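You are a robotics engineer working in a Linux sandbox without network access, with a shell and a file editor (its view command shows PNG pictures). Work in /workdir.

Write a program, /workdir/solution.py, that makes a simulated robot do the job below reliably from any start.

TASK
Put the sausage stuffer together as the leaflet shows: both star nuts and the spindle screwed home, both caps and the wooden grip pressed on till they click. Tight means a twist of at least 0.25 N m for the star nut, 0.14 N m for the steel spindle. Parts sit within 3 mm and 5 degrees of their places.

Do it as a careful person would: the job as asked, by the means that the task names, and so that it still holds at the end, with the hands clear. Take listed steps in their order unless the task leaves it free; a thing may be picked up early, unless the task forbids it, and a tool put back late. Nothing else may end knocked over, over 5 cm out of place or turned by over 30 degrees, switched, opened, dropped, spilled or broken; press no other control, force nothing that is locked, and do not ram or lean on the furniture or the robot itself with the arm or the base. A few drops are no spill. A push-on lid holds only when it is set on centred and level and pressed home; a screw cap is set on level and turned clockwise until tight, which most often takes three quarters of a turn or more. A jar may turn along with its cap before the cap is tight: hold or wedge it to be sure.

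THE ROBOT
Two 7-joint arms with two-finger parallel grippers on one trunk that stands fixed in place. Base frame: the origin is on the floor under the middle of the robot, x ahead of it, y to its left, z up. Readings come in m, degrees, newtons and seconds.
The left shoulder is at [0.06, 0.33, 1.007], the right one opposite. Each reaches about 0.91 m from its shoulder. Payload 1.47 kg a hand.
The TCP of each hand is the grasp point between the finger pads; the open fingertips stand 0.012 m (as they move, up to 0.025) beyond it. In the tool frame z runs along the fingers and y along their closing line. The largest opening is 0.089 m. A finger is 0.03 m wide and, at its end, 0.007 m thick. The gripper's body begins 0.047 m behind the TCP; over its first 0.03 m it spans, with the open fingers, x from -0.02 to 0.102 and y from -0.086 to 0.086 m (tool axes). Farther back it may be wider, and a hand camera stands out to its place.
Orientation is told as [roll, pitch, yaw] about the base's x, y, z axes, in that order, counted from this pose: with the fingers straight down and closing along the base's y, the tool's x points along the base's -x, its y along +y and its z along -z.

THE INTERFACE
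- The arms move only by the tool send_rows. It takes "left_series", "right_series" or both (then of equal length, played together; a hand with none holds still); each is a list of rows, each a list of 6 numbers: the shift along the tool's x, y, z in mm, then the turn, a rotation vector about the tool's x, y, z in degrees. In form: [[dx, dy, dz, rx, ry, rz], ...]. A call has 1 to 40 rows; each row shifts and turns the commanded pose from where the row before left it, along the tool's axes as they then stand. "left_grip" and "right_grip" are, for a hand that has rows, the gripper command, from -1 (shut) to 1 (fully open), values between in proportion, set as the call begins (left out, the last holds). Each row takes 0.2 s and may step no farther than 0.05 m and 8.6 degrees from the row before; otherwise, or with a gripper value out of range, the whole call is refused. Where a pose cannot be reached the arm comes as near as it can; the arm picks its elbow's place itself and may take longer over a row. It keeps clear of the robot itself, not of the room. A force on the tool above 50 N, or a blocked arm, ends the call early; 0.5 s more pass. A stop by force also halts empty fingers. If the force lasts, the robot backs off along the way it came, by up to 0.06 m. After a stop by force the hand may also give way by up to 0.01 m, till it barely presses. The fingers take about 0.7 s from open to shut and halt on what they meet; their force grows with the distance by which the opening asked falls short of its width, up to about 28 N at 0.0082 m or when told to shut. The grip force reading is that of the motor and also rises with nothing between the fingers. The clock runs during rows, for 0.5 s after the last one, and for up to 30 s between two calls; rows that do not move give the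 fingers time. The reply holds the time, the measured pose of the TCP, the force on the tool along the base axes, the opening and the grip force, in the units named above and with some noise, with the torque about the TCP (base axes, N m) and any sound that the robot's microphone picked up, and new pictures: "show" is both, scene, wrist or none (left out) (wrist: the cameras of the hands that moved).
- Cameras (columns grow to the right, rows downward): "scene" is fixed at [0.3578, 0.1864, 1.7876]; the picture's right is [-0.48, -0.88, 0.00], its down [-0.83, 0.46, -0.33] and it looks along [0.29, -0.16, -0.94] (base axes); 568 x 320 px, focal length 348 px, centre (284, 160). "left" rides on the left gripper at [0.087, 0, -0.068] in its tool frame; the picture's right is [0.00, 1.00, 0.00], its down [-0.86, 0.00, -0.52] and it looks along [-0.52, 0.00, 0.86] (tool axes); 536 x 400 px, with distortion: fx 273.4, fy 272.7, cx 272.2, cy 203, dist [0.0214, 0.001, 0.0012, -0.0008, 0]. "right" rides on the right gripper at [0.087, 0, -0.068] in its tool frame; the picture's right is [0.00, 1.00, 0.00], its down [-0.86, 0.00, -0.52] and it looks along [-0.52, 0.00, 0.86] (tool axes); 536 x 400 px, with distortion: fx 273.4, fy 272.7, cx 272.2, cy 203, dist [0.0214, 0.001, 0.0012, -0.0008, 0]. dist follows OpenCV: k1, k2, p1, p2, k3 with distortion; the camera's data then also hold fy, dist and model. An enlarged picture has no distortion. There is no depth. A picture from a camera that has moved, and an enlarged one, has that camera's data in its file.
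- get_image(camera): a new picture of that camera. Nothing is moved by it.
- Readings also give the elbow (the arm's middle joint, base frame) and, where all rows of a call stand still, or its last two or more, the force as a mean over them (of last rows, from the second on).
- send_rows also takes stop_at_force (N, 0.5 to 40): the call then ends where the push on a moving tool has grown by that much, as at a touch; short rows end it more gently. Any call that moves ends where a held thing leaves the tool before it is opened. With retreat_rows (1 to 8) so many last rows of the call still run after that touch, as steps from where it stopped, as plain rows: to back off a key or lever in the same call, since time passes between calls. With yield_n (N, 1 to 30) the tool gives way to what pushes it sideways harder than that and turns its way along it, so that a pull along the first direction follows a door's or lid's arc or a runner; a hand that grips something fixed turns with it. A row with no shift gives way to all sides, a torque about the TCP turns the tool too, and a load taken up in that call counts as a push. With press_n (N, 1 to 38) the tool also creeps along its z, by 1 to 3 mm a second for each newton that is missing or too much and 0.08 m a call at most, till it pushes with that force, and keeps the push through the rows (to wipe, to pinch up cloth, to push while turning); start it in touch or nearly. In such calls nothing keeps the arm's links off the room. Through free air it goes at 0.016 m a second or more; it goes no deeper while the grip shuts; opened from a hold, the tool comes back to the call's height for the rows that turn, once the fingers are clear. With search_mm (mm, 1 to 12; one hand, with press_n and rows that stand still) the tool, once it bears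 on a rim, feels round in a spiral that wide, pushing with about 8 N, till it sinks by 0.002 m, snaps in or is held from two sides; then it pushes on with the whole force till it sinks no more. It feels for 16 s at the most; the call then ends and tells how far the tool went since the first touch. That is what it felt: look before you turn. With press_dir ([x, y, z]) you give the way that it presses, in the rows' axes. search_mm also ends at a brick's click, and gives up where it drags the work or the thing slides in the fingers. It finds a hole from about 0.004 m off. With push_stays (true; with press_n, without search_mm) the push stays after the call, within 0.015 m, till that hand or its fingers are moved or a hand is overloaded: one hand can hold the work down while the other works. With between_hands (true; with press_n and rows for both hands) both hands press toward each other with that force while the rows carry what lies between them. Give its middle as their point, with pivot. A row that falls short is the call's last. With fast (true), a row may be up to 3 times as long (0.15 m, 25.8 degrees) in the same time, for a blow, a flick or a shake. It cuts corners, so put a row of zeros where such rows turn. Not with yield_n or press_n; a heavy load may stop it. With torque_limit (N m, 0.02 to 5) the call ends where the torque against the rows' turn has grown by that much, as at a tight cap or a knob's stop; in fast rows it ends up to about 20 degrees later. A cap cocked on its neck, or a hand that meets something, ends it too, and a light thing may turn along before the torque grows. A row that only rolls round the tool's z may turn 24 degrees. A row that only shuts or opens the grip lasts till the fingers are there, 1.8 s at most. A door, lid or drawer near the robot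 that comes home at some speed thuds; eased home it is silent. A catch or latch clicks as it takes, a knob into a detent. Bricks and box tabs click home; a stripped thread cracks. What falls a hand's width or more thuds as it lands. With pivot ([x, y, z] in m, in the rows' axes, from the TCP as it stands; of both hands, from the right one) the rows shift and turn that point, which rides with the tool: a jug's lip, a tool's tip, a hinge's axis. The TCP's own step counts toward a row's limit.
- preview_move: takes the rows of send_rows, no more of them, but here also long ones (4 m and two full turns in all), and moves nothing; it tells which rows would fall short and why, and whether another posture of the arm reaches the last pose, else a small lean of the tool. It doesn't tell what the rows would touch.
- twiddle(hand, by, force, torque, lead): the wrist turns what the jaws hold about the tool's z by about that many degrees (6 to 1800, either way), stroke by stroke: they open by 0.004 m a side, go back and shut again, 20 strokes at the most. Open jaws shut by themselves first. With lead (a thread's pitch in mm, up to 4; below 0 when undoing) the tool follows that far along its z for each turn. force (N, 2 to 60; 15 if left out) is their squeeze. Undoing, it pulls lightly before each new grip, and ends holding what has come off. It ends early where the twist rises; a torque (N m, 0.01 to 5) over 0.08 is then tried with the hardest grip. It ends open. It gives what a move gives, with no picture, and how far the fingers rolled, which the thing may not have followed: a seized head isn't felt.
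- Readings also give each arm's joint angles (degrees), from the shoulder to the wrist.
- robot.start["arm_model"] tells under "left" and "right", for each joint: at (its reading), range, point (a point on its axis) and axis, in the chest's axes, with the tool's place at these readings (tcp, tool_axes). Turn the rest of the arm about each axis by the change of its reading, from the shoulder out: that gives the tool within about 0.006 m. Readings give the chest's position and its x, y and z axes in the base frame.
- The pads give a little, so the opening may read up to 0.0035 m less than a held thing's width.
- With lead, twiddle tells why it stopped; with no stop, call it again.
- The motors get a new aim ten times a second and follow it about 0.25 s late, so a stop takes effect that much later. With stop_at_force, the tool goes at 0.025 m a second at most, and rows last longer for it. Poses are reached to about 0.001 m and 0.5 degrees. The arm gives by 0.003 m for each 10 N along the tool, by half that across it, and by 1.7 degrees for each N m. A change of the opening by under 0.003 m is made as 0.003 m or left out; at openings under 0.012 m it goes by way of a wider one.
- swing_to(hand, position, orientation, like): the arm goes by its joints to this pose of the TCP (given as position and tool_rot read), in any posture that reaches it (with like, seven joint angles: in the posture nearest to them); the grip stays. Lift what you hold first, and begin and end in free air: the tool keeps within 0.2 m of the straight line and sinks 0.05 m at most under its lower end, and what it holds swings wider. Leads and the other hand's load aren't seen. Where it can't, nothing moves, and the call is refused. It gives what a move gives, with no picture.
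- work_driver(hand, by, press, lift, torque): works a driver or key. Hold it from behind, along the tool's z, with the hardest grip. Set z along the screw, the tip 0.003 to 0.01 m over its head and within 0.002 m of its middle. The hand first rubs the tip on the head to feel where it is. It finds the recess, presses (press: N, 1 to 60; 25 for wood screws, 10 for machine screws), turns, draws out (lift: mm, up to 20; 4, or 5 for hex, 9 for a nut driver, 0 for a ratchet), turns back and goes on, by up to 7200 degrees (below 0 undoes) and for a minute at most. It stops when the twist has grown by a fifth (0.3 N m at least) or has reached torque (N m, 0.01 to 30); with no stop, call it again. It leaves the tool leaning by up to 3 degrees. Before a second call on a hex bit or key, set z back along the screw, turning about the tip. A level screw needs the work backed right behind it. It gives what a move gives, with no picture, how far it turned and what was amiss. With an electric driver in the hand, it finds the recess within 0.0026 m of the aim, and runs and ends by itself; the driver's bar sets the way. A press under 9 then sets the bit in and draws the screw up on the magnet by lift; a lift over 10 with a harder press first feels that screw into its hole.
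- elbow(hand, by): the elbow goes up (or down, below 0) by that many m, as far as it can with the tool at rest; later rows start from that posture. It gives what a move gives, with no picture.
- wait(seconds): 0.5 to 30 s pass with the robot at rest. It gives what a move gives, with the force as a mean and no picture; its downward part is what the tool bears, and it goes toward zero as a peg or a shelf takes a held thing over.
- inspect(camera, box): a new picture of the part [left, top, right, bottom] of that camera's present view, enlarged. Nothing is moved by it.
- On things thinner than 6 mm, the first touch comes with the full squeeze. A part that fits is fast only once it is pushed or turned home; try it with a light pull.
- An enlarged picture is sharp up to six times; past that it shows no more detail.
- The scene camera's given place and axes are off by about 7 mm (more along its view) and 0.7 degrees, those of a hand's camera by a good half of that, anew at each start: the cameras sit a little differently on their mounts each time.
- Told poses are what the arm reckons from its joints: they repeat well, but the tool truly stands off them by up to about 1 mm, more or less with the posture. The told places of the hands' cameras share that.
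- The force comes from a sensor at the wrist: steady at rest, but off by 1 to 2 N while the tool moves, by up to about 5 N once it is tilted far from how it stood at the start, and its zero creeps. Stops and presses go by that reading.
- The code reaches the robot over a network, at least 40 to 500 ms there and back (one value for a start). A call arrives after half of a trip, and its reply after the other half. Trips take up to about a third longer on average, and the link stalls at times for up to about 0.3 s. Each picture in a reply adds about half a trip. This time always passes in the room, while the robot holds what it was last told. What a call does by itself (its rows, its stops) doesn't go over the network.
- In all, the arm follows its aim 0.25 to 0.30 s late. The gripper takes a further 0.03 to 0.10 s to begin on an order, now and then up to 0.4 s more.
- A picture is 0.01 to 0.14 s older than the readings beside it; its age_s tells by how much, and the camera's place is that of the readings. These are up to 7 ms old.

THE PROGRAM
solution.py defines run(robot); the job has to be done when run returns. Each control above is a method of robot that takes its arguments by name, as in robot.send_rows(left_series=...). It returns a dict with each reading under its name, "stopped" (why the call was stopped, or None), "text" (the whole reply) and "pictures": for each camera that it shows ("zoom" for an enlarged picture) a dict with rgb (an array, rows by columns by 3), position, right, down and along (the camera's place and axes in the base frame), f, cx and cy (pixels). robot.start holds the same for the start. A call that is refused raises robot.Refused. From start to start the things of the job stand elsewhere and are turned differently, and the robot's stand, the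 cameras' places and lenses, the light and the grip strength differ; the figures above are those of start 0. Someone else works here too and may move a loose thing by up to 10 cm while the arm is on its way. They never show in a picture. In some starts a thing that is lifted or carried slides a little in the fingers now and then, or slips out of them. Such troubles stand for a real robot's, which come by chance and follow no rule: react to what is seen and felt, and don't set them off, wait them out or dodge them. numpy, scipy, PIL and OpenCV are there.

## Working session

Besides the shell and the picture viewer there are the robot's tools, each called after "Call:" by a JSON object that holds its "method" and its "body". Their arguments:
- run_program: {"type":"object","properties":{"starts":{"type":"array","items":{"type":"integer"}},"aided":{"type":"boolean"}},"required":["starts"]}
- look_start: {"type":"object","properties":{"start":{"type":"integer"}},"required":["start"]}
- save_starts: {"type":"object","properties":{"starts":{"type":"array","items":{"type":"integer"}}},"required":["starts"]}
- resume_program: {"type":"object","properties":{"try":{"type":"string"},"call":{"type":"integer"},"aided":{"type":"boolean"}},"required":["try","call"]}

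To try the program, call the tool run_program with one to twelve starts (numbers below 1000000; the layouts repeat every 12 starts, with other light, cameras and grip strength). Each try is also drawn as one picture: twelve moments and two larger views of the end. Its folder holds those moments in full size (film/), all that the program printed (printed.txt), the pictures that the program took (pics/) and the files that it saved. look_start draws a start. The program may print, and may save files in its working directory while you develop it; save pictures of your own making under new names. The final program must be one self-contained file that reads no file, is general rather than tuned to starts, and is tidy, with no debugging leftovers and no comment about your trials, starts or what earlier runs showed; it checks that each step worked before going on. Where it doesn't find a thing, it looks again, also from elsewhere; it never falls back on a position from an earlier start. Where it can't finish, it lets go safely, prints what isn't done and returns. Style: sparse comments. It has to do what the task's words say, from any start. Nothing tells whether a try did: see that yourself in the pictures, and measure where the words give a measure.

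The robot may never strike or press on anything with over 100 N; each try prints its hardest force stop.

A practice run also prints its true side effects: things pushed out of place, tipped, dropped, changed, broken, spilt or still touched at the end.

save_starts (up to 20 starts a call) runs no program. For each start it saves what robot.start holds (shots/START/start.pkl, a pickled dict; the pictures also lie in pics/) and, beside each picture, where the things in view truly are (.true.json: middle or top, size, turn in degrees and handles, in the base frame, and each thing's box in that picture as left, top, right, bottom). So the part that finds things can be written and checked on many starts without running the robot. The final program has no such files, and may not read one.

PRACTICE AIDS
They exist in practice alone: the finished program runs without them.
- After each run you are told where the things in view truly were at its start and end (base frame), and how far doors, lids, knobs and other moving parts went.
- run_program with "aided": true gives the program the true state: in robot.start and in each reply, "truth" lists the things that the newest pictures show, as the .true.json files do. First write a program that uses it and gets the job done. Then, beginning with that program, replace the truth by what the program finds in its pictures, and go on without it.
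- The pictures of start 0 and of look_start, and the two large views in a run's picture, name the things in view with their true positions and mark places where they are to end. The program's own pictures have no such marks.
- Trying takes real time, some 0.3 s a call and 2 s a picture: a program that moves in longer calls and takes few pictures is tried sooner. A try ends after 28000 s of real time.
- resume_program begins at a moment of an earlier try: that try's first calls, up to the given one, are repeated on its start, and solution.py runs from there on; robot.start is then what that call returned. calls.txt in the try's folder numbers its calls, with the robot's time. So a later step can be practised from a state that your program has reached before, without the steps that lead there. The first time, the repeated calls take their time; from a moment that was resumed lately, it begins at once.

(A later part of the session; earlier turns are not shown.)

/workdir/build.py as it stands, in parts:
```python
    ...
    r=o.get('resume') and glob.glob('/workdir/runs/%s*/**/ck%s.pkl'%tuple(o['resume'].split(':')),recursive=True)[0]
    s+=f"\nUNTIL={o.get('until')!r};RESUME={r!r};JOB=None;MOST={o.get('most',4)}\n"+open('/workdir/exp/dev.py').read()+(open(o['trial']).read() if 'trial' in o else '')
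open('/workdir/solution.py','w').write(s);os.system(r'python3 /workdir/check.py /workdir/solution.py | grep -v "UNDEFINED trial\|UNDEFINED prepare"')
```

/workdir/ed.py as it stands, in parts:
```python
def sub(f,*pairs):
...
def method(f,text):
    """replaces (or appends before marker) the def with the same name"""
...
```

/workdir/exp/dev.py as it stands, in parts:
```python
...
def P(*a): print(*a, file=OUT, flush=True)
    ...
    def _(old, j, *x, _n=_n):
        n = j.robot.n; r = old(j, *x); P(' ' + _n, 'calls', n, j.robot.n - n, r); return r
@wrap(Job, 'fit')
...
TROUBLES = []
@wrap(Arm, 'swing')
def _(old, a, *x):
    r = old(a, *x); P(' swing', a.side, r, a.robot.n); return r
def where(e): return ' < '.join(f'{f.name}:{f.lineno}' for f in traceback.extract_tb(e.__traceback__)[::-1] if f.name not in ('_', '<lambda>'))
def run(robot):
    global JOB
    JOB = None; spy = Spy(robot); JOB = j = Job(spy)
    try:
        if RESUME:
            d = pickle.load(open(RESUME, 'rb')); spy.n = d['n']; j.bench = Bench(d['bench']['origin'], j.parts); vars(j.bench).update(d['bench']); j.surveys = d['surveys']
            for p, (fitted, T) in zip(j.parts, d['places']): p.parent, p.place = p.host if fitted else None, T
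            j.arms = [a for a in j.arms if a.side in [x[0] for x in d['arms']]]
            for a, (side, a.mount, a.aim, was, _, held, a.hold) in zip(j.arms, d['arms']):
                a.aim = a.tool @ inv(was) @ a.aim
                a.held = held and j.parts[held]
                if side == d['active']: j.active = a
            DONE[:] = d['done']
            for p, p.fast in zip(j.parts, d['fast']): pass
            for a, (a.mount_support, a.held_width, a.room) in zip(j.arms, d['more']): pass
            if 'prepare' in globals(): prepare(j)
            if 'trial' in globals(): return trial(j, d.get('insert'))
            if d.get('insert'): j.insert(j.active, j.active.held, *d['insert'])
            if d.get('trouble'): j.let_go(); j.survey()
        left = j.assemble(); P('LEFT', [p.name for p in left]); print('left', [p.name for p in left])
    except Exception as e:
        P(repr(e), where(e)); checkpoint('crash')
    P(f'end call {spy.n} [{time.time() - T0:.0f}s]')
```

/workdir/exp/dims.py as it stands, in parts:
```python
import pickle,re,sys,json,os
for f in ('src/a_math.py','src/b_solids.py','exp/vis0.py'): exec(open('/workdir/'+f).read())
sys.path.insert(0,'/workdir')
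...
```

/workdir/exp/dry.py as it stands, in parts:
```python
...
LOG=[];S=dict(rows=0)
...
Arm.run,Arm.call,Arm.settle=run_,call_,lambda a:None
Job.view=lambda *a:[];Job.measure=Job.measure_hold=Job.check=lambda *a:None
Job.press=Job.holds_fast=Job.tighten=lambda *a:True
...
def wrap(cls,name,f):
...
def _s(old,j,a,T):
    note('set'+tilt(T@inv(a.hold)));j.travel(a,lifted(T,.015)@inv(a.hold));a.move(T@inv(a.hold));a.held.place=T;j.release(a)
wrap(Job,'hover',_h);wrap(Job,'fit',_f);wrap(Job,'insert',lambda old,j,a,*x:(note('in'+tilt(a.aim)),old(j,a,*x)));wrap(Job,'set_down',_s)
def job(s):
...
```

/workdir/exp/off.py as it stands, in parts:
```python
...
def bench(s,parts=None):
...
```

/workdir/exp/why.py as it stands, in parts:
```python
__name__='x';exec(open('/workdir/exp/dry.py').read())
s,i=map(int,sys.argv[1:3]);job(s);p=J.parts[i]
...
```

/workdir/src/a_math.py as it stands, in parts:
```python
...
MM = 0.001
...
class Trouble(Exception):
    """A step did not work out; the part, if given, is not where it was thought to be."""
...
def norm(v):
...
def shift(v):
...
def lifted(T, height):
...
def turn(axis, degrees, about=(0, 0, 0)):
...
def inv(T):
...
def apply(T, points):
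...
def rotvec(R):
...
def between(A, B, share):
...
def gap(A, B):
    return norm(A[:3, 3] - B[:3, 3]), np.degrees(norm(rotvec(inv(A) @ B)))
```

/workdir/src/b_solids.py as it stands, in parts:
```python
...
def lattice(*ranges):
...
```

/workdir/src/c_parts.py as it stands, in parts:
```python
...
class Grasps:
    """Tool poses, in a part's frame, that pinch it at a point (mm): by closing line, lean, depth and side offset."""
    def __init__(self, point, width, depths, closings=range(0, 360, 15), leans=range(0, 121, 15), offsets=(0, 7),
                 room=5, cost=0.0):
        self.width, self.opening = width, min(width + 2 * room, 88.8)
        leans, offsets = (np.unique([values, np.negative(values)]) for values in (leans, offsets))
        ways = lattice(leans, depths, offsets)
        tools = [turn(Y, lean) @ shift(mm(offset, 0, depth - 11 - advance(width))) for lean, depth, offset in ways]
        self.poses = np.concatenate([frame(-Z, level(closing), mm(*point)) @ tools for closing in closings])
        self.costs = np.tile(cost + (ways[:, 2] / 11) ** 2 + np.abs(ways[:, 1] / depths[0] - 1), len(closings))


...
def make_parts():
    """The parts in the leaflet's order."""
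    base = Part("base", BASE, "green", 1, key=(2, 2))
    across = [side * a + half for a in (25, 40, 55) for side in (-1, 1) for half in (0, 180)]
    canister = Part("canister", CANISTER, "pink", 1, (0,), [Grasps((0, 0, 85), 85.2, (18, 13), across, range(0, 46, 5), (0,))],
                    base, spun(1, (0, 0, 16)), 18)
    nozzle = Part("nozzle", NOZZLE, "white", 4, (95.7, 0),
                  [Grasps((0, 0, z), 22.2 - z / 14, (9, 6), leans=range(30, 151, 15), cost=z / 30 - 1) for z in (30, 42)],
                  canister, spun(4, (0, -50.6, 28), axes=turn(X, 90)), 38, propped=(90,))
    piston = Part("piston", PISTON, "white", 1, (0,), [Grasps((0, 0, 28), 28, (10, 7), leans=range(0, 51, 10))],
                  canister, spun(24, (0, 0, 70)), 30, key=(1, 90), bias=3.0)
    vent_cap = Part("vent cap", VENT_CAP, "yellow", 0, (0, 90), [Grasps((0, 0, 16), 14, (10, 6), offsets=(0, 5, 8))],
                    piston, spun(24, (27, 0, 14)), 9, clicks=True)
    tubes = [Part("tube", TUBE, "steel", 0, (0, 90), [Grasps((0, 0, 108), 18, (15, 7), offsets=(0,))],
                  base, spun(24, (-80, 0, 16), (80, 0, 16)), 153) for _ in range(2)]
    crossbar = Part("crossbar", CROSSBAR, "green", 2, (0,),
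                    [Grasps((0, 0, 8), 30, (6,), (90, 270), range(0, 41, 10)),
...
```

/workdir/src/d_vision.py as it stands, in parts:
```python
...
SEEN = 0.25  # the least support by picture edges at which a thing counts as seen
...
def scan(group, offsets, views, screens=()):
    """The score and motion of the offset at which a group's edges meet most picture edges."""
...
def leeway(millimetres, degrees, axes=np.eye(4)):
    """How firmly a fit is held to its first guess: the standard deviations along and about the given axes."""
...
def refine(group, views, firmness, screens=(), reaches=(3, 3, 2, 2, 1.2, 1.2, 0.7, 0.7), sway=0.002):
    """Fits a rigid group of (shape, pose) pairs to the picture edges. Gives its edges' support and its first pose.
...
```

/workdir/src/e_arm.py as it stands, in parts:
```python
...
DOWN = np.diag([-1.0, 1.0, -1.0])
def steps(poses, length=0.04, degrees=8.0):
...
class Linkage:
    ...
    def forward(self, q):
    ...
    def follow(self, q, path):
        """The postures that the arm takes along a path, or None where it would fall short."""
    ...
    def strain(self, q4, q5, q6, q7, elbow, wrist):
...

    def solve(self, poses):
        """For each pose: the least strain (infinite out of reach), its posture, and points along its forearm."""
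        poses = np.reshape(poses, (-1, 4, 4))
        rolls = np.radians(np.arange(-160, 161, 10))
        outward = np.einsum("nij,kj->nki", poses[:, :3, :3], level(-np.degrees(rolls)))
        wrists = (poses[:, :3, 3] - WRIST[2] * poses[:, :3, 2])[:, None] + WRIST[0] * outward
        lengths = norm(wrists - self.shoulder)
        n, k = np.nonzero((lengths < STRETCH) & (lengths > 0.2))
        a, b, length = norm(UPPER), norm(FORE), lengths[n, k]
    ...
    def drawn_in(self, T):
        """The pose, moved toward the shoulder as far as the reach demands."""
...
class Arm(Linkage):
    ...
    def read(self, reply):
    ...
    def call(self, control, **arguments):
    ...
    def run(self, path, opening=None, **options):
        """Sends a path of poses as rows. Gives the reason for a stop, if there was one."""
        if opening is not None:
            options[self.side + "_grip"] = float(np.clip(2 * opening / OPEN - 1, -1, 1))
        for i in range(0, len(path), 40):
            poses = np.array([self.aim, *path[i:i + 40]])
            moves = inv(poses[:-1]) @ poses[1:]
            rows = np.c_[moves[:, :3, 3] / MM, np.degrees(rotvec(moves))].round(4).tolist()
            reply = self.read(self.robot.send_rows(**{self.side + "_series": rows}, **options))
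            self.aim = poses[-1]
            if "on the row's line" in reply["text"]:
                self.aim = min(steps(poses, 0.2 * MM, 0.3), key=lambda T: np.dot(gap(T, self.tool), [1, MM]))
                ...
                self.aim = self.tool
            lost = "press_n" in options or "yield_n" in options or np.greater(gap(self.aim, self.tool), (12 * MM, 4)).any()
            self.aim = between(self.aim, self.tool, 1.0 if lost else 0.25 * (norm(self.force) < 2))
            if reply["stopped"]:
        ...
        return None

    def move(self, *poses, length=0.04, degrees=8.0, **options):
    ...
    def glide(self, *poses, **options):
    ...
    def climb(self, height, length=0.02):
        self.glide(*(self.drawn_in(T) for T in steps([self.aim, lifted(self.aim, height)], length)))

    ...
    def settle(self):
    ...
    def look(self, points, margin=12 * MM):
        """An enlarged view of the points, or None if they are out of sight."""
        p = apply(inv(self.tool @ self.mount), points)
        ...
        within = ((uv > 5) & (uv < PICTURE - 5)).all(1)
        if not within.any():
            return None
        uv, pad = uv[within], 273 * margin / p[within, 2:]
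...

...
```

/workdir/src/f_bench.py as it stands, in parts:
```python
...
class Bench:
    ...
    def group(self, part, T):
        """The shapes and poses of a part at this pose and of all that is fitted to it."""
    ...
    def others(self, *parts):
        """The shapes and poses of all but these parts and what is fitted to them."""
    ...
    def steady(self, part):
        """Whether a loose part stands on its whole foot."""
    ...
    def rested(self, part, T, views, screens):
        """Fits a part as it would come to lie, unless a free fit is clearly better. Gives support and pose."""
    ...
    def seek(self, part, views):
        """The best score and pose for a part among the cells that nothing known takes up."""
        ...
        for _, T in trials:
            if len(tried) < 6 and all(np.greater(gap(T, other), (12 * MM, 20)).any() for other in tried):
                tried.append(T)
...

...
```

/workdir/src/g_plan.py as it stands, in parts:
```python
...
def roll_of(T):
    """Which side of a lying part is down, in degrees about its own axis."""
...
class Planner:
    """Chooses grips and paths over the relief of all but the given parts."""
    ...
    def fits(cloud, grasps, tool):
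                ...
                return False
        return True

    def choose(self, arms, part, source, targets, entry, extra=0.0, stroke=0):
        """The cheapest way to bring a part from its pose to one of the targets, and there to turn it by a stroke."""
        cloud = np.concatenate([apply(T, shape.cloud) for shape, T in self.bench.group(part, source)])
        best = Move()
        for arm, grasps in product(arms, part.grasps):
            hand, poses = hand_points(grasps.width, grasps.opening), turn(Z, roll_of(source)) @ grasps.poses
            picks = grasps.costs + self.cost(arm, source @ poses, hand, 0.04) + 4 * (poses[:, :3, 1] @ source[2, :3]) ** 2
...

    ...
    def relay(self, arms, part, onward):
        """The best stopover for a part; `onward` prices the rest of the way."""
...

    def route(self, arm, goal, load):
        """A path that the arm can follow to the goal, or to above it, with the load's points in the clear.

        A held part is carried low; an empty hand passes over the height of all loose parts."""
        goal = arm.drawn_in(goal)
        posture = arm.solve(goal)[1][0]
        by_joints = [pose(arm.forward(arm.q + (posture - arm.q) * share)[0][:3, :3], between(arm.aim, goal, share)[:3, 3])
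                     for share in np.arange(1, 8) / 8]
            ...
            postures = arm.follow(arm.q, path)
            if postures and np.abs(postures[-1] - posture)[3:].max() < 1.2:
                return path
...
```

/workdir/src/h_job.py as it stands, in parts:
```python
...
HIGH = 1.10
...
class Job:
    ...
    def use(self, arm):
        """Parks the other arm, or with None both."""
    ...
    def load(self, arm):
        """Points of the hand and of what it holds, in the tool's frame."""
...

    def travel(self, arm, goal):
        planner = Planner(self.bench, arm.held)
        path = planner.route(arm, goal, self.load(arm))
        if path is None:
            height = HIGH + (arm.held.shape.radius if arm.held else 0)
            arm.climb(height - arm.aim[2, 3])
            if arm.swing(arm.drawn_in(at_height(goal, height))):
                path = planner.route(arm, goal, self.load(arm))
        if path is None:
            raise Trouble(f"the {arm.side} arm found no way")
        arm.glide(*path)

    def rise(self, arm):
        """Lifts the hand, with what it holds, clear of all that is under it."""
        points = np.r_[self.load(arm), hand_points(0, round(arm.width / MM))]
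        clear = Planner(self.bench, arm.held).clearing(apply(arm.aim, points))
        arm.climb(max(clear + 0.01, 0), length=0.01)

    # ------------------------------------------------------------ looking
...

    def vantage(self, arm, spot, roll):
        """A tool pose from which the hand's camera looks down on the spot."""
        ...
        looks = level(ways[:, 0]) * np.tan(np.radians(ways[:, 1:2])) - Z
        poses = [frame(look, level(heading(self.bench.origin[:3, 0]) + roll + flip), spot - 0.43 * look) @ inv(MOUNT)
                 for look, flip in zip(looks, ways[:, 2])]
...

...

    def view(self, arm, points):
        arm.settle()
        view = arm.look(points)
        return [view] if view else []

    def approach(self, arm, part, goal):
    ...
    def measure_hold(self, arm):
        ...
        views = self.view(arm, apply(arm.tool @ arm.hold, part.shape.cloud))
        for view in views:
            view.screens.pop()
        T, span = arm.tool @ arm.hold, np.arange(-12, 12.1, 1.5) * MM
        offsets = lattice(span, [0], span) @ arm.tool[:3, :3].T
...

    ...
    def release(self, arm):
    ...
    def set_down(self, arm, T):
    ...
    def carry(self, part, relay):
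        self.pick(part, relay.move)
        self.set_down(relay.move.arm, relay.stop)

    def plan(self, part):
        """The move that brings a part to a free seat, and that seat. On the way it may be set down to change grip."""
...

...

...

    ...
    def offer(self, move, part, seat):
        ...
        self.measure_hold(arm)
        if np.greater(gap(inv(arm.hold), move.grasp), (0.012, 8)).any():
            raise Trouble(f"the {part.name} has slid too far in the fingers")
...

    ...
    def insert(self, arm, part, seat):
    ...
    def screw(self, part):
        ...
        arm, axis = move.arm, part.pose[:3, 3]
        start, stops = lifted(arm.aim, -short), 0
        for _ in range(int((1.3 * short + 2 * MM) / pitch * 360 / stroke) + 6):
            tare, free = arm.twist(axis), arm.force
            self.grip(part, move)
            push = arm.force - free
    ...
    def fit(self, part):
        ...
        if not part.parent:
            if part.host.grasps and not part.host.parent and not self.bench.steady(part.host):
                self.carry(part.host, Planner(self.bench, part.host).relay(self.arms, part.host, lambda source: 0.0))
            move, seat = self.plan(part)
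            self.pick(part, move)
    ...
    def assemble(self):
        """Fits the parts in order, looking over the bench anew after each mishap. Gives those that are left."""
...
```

View /workdir/v/a.png

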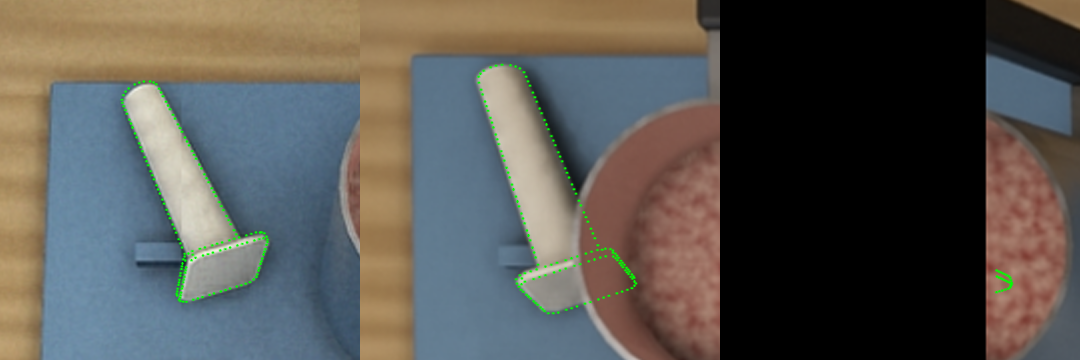

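```bash
cd /workdir && cat > /tmp/e.py <<'EOF'
import sys,re; sys.path.insert(0,'/workdir')
from ed import *
sub('src/c_parts.py','leans=range(30, 151, 15), cost=z / 30 - 1) for z in (30, 42)],','''leans=range(30, 151, 15), cost=z / 30 - 1) for z in (30, 42)]
                  + [Grasps((0, 0, 1.5), 33.4, (9, 5), range(0, 360, 90), range(90, 151, 15), (0, 5), 6, cost=1.5)],''',
'''        leans, offsets = (''','''        self.round = len(closings) >= 24
        leans, offsets = (''')
sub('src/g_plan.py','turn(Z, roll_of(source)) @ grasps.poses','turn(Z, roll_of(source) * grasps.round) @ grasps.poses')
method('src/h_job.py','''
    def measure(self, part, views, afresh=False):
        """Corrects the pose of a part from close views; afresh, it also tries the other ways it could lie."""
        screens, T = self.bench.others(part, self.active.held), part.pose
        fitted, span = self.bench.group(part, T)[1:], np.arange(-6, 6.1, 1) * MM
        starts = [T, scan([(part.shape, T)], lattice(span, span, [0]), views, screens + fitted)[1] @ T]
        if afresh and len(views) > 1:
            starts += [T for T in self.bench.seek(part, views)[1:] if T is not None]
        if part.parent:
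            fits = [refine([(part.shape, T)], views, leeway([1, 1, 0.3], [0.05, 0.05, 3]), screens + fitted) for T in starts]
        else:
            fits = [self.bench.rested(part, T, views, screens) for T in starts]
        support, T = max(fits, key=first)
        if support < (SEEN if len(views) > 1 else 0 if afresh else SEEN / 2):
            raise Trouble(f"the {part.name} is not where it was", part)
        if support > SEEN and (len(views) > 1 or not afresh):
            part.place = inv(part.parent.pose) @ T if part.parent else T
''')
method('src/h_job.py','''
    def approach(self, arm, part, goal, afresh=False):
        """Comes to hover over a tool pose given in a part's frame, and measures the part from two sides on the way."""
        views = []
        for lift, aside in ((0.04, 0.09 if afresh else 0.045), (0, 0)):
            T = lifted(part.pose @ goal, lift)
            self.travel(arm, T @ shift(Y * np.copysign(aside, T[:3, 1] @ (arm.aim - T)[:3, 3])))
            near = part.shape.cloud[norm((part.shape.cloud - goal[:3, 3])[:, :2]) < 0.06]
            views += self.view(arm, apply(part.pose, part.shape.cloud if aside or afresh or not len(near) else near))
            self.measure(part, views, afresh)

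    def examine(self, part):
        """Takes a close look at a loose part."""
        spot = apply(part.pose, part.shape.middle)
        arm = min(self.arms, key=lambda arm: norm(spot - arm.shoulder) - 0.05 * (arm is self.active))
        self.use(arm)
        self.approach(arm, part, inv(part.pose) @ self.vantage(arm, spot, 0, 0.19 + part.shape.radius / 2), afresh=True)
''')
sub('src/h_job.py','def vantage(self, arm, spot, roll):','def vantage(self, arm, spot, roll, height=0.43):','spot - 0.43 * look','spot - height * look',
'''        self.set_down(relay.move.arm, relay.stop)
''','''        self.set_down(relay.move.arm, relay.stop)
        self.examine(part)
''','''            if part.host.grasps and not part.host.parent and not self.bench.steady(part.host):
                self.carry(part.host, Planner(self.bench, part.host).relay(self.arms, part.host, lambda source: 0.0))
''','''            if part.host.grasps and not part.host.parent:
                self.make_steady(part.host)
            self.examine(part)
''','''    def plan(self''','''    def make_steady(self, part):
        """Moves a part that is to be pressed on to a level place, unless it stands on its whole foot."""
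        self.examine(part)
        if not self.bench.steady(part):
            self.carry(part, Planner(self.bench, part).relay(self.arms, part, lambda source: 0.0))

    def plan(self''','''        view = arm.look(points)
        return [view] if view else []''','''        return [arm.look(points)]''','''        for view in views:
            view.screens.pop()
''','''        views[0].screens.pop()
''')
sub('src/e_arm.py','''"""An enlarged view of the points, or None if they are out of sight."""''','''"""An enlarged view of the points, taken at rest."""
        self.settle()''','''        if not within.any():
            return None''','''        if not within.any():
            raise Trouble(f"the {self.side} camera could not be brought to bear")''')
s=open('/workdir/src/h_job.py').read()
s=s.replace('''    def view(self, arm, points):
        arm.settle()
        return [arm.look(points)]

''','')
s=re.sub(r'views \+= self\.view\(arm, (.*)\)\n',r'views.append(arm.look(\1))\n',s)
s=re.sub(r'views = self\.view\(arm, (.*)\)\n',r'views = [arm.look(\1)]\n',s)
open('/workdir/src/h_job.py','w').write(s)
sub('exp/dry.py','Job.view=lambda *a:[]','Arm.look=lambda *a:0',"a.held.place=T;j.release(a)","a.held.place=T;j.release(a)")
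EOF
python3 /tmp/e.py; python3 exp/dry.py 5; python3 build.py
```

```text
5 |cani r1.8 t15 in15 |nozz r6.2 t39 set39 r0.8 t6 in0 |vent r0.0 t0 set0 r1.7 t0 in0 |pist r0.6 t0 in0 |tube r1.5 t0 in0 |tube r1.5 t0 in0 |cros r0.6 t0 in0 |star r0.7 t10 in10 r0.3 t0 x10 |star r4.7 t27 in30 r0.3 t0 x10 |spin r5.9 t37 in45 r2.7 t0 x10 |hand swing r1.0 t20 in20 |red  swing r0.6 t0 in0 |wood swing !!the right arm found no way || sim 967s cpu 45s
1788 lines
```

```bash
cd /workdir && cat > /tmp/a.py <<'EOF'
__name__='x';exec(open('/workdir/exp/dry.py').read())
job(5)
def r(old,pl,a,goal,load):
    F=[];of=a.follow
    def fo(q,path):
        x=of(q,path)
        if x is None:
            n=next(n for n in range(1,len(path)+1) if of(q,path[:n]) is None);x2=of(q,path[:n-1]);F.append(f'fail {n}/{len(path)} {path[n-1][:3,3]} {np.degrees(x2[-1] if x2 else q).round()}')
        else: F.append(f'end {np.degrees(x[-1]).round()}')
        return x
    a.follow=fo;p=old(pl,a,goal,load);del a.follow
    if p is None: print(LOG[-2:],a.aim[:3,3],np.degrees(a.q).round(),'->',goal[:3,3],np.degrees(a.solve(a.drawn_in(goal))[1][0]).round(),*F,sep='\n  ')
    return p
wrap(Planner,'route',r);J.assemble()
EOF
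python3 /tmp/a.py
```

```text
['x10', '|hand']
  [ 0.61 -0.39  0.97]
  [ 117.  -40. -104.   93.  -39.   79.  -89.]
  ->
  [ 0.71 -0.08  0.88]
  [ 32.  39.  -6.  85. -37.  43. 100.]
  fail 27/33 [ 0.69 -0.14  0.91] [ 168.  -30. -144.  101.  -54.   39.   69.]
  fail 36/39 [ 0.7  -0.1   0.89] [ 170.  -43. -129.   92.  -82.   64.  103.]
['in20', '|red ']
  [ 0.54 -0.41  0.96]
  [-89. -32.  79. 129.  22.  43.  23.]
  ->
  [ 0.48 -0.48  0.84]
  [-106.    5.   88.  145.  -51.   24.   70.]
  end [-103.  -23.   93.  148.   23.   16.   17.]
  end [-103.  -23.   93.  148.   22.   16.   17.]
['in0', '|wood']
  [ 0.61 -0.39  0.98]
  [-11.  16.   5.  95.  -2.  69. -38.]
  ->
  [ 0.31 -0.53  0.9 ]
  [-141.  -34.   88.  124.   32.   95.  150.]
  fail 22/24 [ 0.34 -0.51  0.91] [ -33.   -0.   -8.  126.   13.   80. -169.]
  fail 57/58 [ 0.32 -0.52  0.9 ] [-31.   0. -11. 127.   9.  82. 168.]
['|wood', 'swing']
  [ 0.31 -0.53  1.1 ]
  [  50.  -36.  -71.  100.  -10.  115. -150.]
  ->
  [ 0.31 -0.53  0.9 ]
  [-141.  -34.   88.  124.   32.   95.  150.]
  end [  53.  -42.  -86.  125.  -22.   88. -153.]
  fail 76/77 [ 0.31 -0.53  0.91] [-39.  -0.  -4. 127.   8.  83. 167.]
```

```bash
cd /workdir && grep -l preview runs/*/solution.py | head; grep -h -i "short\|reach" runs/00[5-9]*/printed.txt runs/00[5-9]*/out.txt 2>/dev/null | cut -c1-420 | head -8
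```

```text
runs/007_start4/solution.py
unreach L -60 45 0
unreach L 0 60 0
unreach L -100 50 0
unreach L 0 80 0
unreach R 0 30 0
unreach R -40 40 0
unreach R 0 60 0
unreach R 0 80 0
```

```bash
cd /workdir && grep -n -A3 preview runs/007*/solution.py | cut -c1-200; cat runs/007*/printed.txt | cut -c1-500 | head -24
```

```text
104:        r=robot.preview_move(**{a.n+'_series':[[0,0,0,0,0,170],[0,0,0,0,0,-340],[800,0,0,0,0,0]]});P(r)
105-        q=nat_ik(a.chain,T)[0][0];t=a.last['clock']
106-        r=a.swing(T,q);P('swing',q,a.q,a.err(T),r['clock']-t)
107-    def view(a,tag,tg,dist,az,tilt,roll,halfs,full=False,dq=None):
STOP stopped in row 4 (left hand): the force on the tool passed its limit at 50 N (the readings are from after the stop); the commanded pose is now the measured one
```

```bash
cd /workdir && cat > /tmp/e.py <<'EOF'
import sys,re; sys.path.insert(0,'/workdir')
from ed import *
method('src/h_job.py','''
    def travel(self, arm, goal):
        """Goes to a pose over all that is in the way; if the posture has to change, by way of a swing high up."""
        planner, goal = Planner(self.bench, arm.held), arm.drawn_in(goal)
        for swung in (False, True):
            if swung:
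                height = HIGH + (arm.held.shape.radius if arm.held else 0)
                arm.climb(height - arm.aim[2, 3])
                upward = arm.upward(goal, height - goal[2, 3])
                postures = arm.follow(arm.solve(goal)[1][0], upward) or arm.solve(upward[-1])[1]
                arm.swing(upward[-1], postures[-1])
            path = planner.route(arm, goal, self.load(arm), np.inf if swung else 0.7)
            if path:
                arm.glide(*path)
                if alike(arm.tool, path[-1], 6, 3):
                    return
        raise Trouble(f"the {arm.side} arm found no way")
''')
sub('src/a_math.py','''np.degrees(norm(rotvec(inv(A) @ B)))
''','''np.degrees(norm(rotvec(inv(A) @ B)))


def alike(A, B, millimetres, degrees):
    return np.less(gap(A, B), (millimetres * MM, degrees)).all()
''')
sub('src/h_job.py','np.greater(gap(inv(arm.hold), move.grasp), (0.012, 8)).any()','not alike(inv(arm.hold), move.grasp, 12, 8)',
'''        start, stops = lifted(arm.aim, -short), 0
''','''        start, stops = lifted(arm.aim, -short), 0
        while stroke > 30 and not arm.follow(arm.q, [turn(Z, -spin, axis) @ arm.aim for spin in range(0, stroke + 1, 5)]):
            stroke -= 15
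''')
sub('src/f_bench.py','all(np.greater(gap(T, other), (12 * MM, 20)).any() for other in tried)','not any(alike(T, other, 12, 20) for other in tried)')
sub('src/g_plan.py','def route(self, arm, goal, load):','def route(self, arm, goal, load, slack):','''        goal = arm.drawn_in(goal)
        posture = arm.solve(goal)[1][0]
''','''        (least,), (posture,), _ = arm.solve(goal)
''','np.abs(postures[-1] - posture)[3:].max() < 1.2','(np.abs(postures[-1] - posture)[3:].max() < 1.2 or arm.strain_at(postures[-1]) < least + slack)',
'''the height of all loose parts."""''','''the height of all loose parts. The last posture may be
        more strained than the best by `slack`."""''')
sub('src/e_arm.py','np.greater(gap(self.aim, self.tool), (12 * MM, 4)).any()','not alike(self.aim, self.tool, 12, 4)','''    def solve(self''','''    def strain_at(self, q):
        return self.strain(*q[3:], *self.forward(q)[1][3:5])

    def solve(self''','''        return T


class Arm''','''        return T

    def upward(self, T, height, length=0.02):
        return [self.drawn_in(stage) for stage in steps([T, lifted(T, height)], length)]


class Arm''','self.glide(*(self.drawn_in(T) for T in steps([self.aim, lifted(self.aim, height)], length)))','self.glide(*self.upward(self.aim, height, length))')
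method('src/e_arm.py','''
    def swing(self, T, goal):
        """Goes by the joints to a pose high in free air and a posture, in stages if need be."""
        for count in (1, 2, 4):
            posture, start = self.q, self.aim
            with suppress(self.robot.Refused):
                for share in (np.arange(count) + 1) / count:
                    q = posture + (goal - posture) * share
                    rotation = (self.forward(q)[0] if share < 1 else T)[:3, :3] @ DOWN
                    self.call("swing_to", position=between(start, T, share)[:3, 3].tolist(),
                              orientation=Rotation.from_matrix(rotation).as_euler("xyz", degrees=True).tolist(),
                              like=np.degrees(q * self.signs).tolist())
                return
''')
sub('exp/dev.py','''@wrap(Arm, 'swing')''','''PATHS = []
@wrap(Arm, 'run')
def _(old, a, path, *x, **k):
    q, T = a.q, a.aim
    r = old(a, path, *x, **k)
    if len(path) > 3:
        PATHS.append((a.side, q, T, np.array(path), a.q, a.tool))
        if not r and not alike(a.tool, path[-1], 6, 3): P(' SHORT', a.robot.n, gap(a.tool, path[-1]), np.degrees(a.q), a.robot.last['text'][:200])
    return r
@wrap(Arm, 'swing')''',"    P(f'end call","    pickle.dump(PATHS, open('paths.pkl', 'wb'))\n    if 'PREVIEW' in globals(): P(robot.preview_move(left_series=[[0,0,0,0,0,5]]), robot.preview_move(left_series=[[0,0,0,0,0,5],[0,0,0,0,0,340]]))\n    P(f'end call",
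"r = old(a, *x); P(' swing', a.side, r, a.robot.n); return r","n = a.robot.n; old(a, *x); P(' swing', a.side, n, a.robot.n - n, alike(a.tool, x[0], 5, 3))",
"P(' ' + _n, 'calls', n, j.robot.n - n, r); return r","j.robot.n > n and P(' ' + _n, n, j.robot.n - n, '' if r is None else r); return r")
EOF
python3 /tmp/e.py; echo "PREVIEW=1" > exp/tr8.py; python3 build.py trial=exp/tr8.py; export OMP_NUM_THREADS=1 OPENBLAS_NUM_THREADS=1;  (python3 exp/dry.py 0 1 2 3 5 > o1.txt 2>&1 & python3 exp/dry.py 6 7 9 10 11 > o2.txt 2>&1; wait); cat o1.txt o2.txt | tr '|' '\n' | grep '^[0-9]\|!\|swing\|Err'| tr '\n' '|'
```

```text
1812 lines
0 |star r1.5 t20 swing in20 r1.4 t20 x36 |1 |star l1.7 t13 swing in10 l1.7 t20 x19 |2 |3 |star l0.0 t0 swing in0 l0.4 t0 x10 |5 |hand swing r1.0 t20 in20 |wood swing r1.5 t30 in30 |6 |star l1.7 t23 in20 l1.3 t20 !SHORT(screw) x21 |7 |star r1.4 t20 in20 l1.5 t20 !SHORT(screw) x21 |spin r5.5 t8 swing in75 l3.8 t15 x19 |9 |spin r6.3 t6 swing in75 l3.1 t15 x19 |wood swing r1.4 t30 in30 |10 |spin r4.8 t31 !SHORT(travel) swing in45 l2.9 t0 x10 |hand l0.0 t0 swing in0 |11 |vent l0.8 t20 set20 l1.5 t0 swing in0 |star l0.0 t0 in0 l0.3 t0 !SHORT(screw) x11 |hand swing l0.4 t10 in10 |
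```

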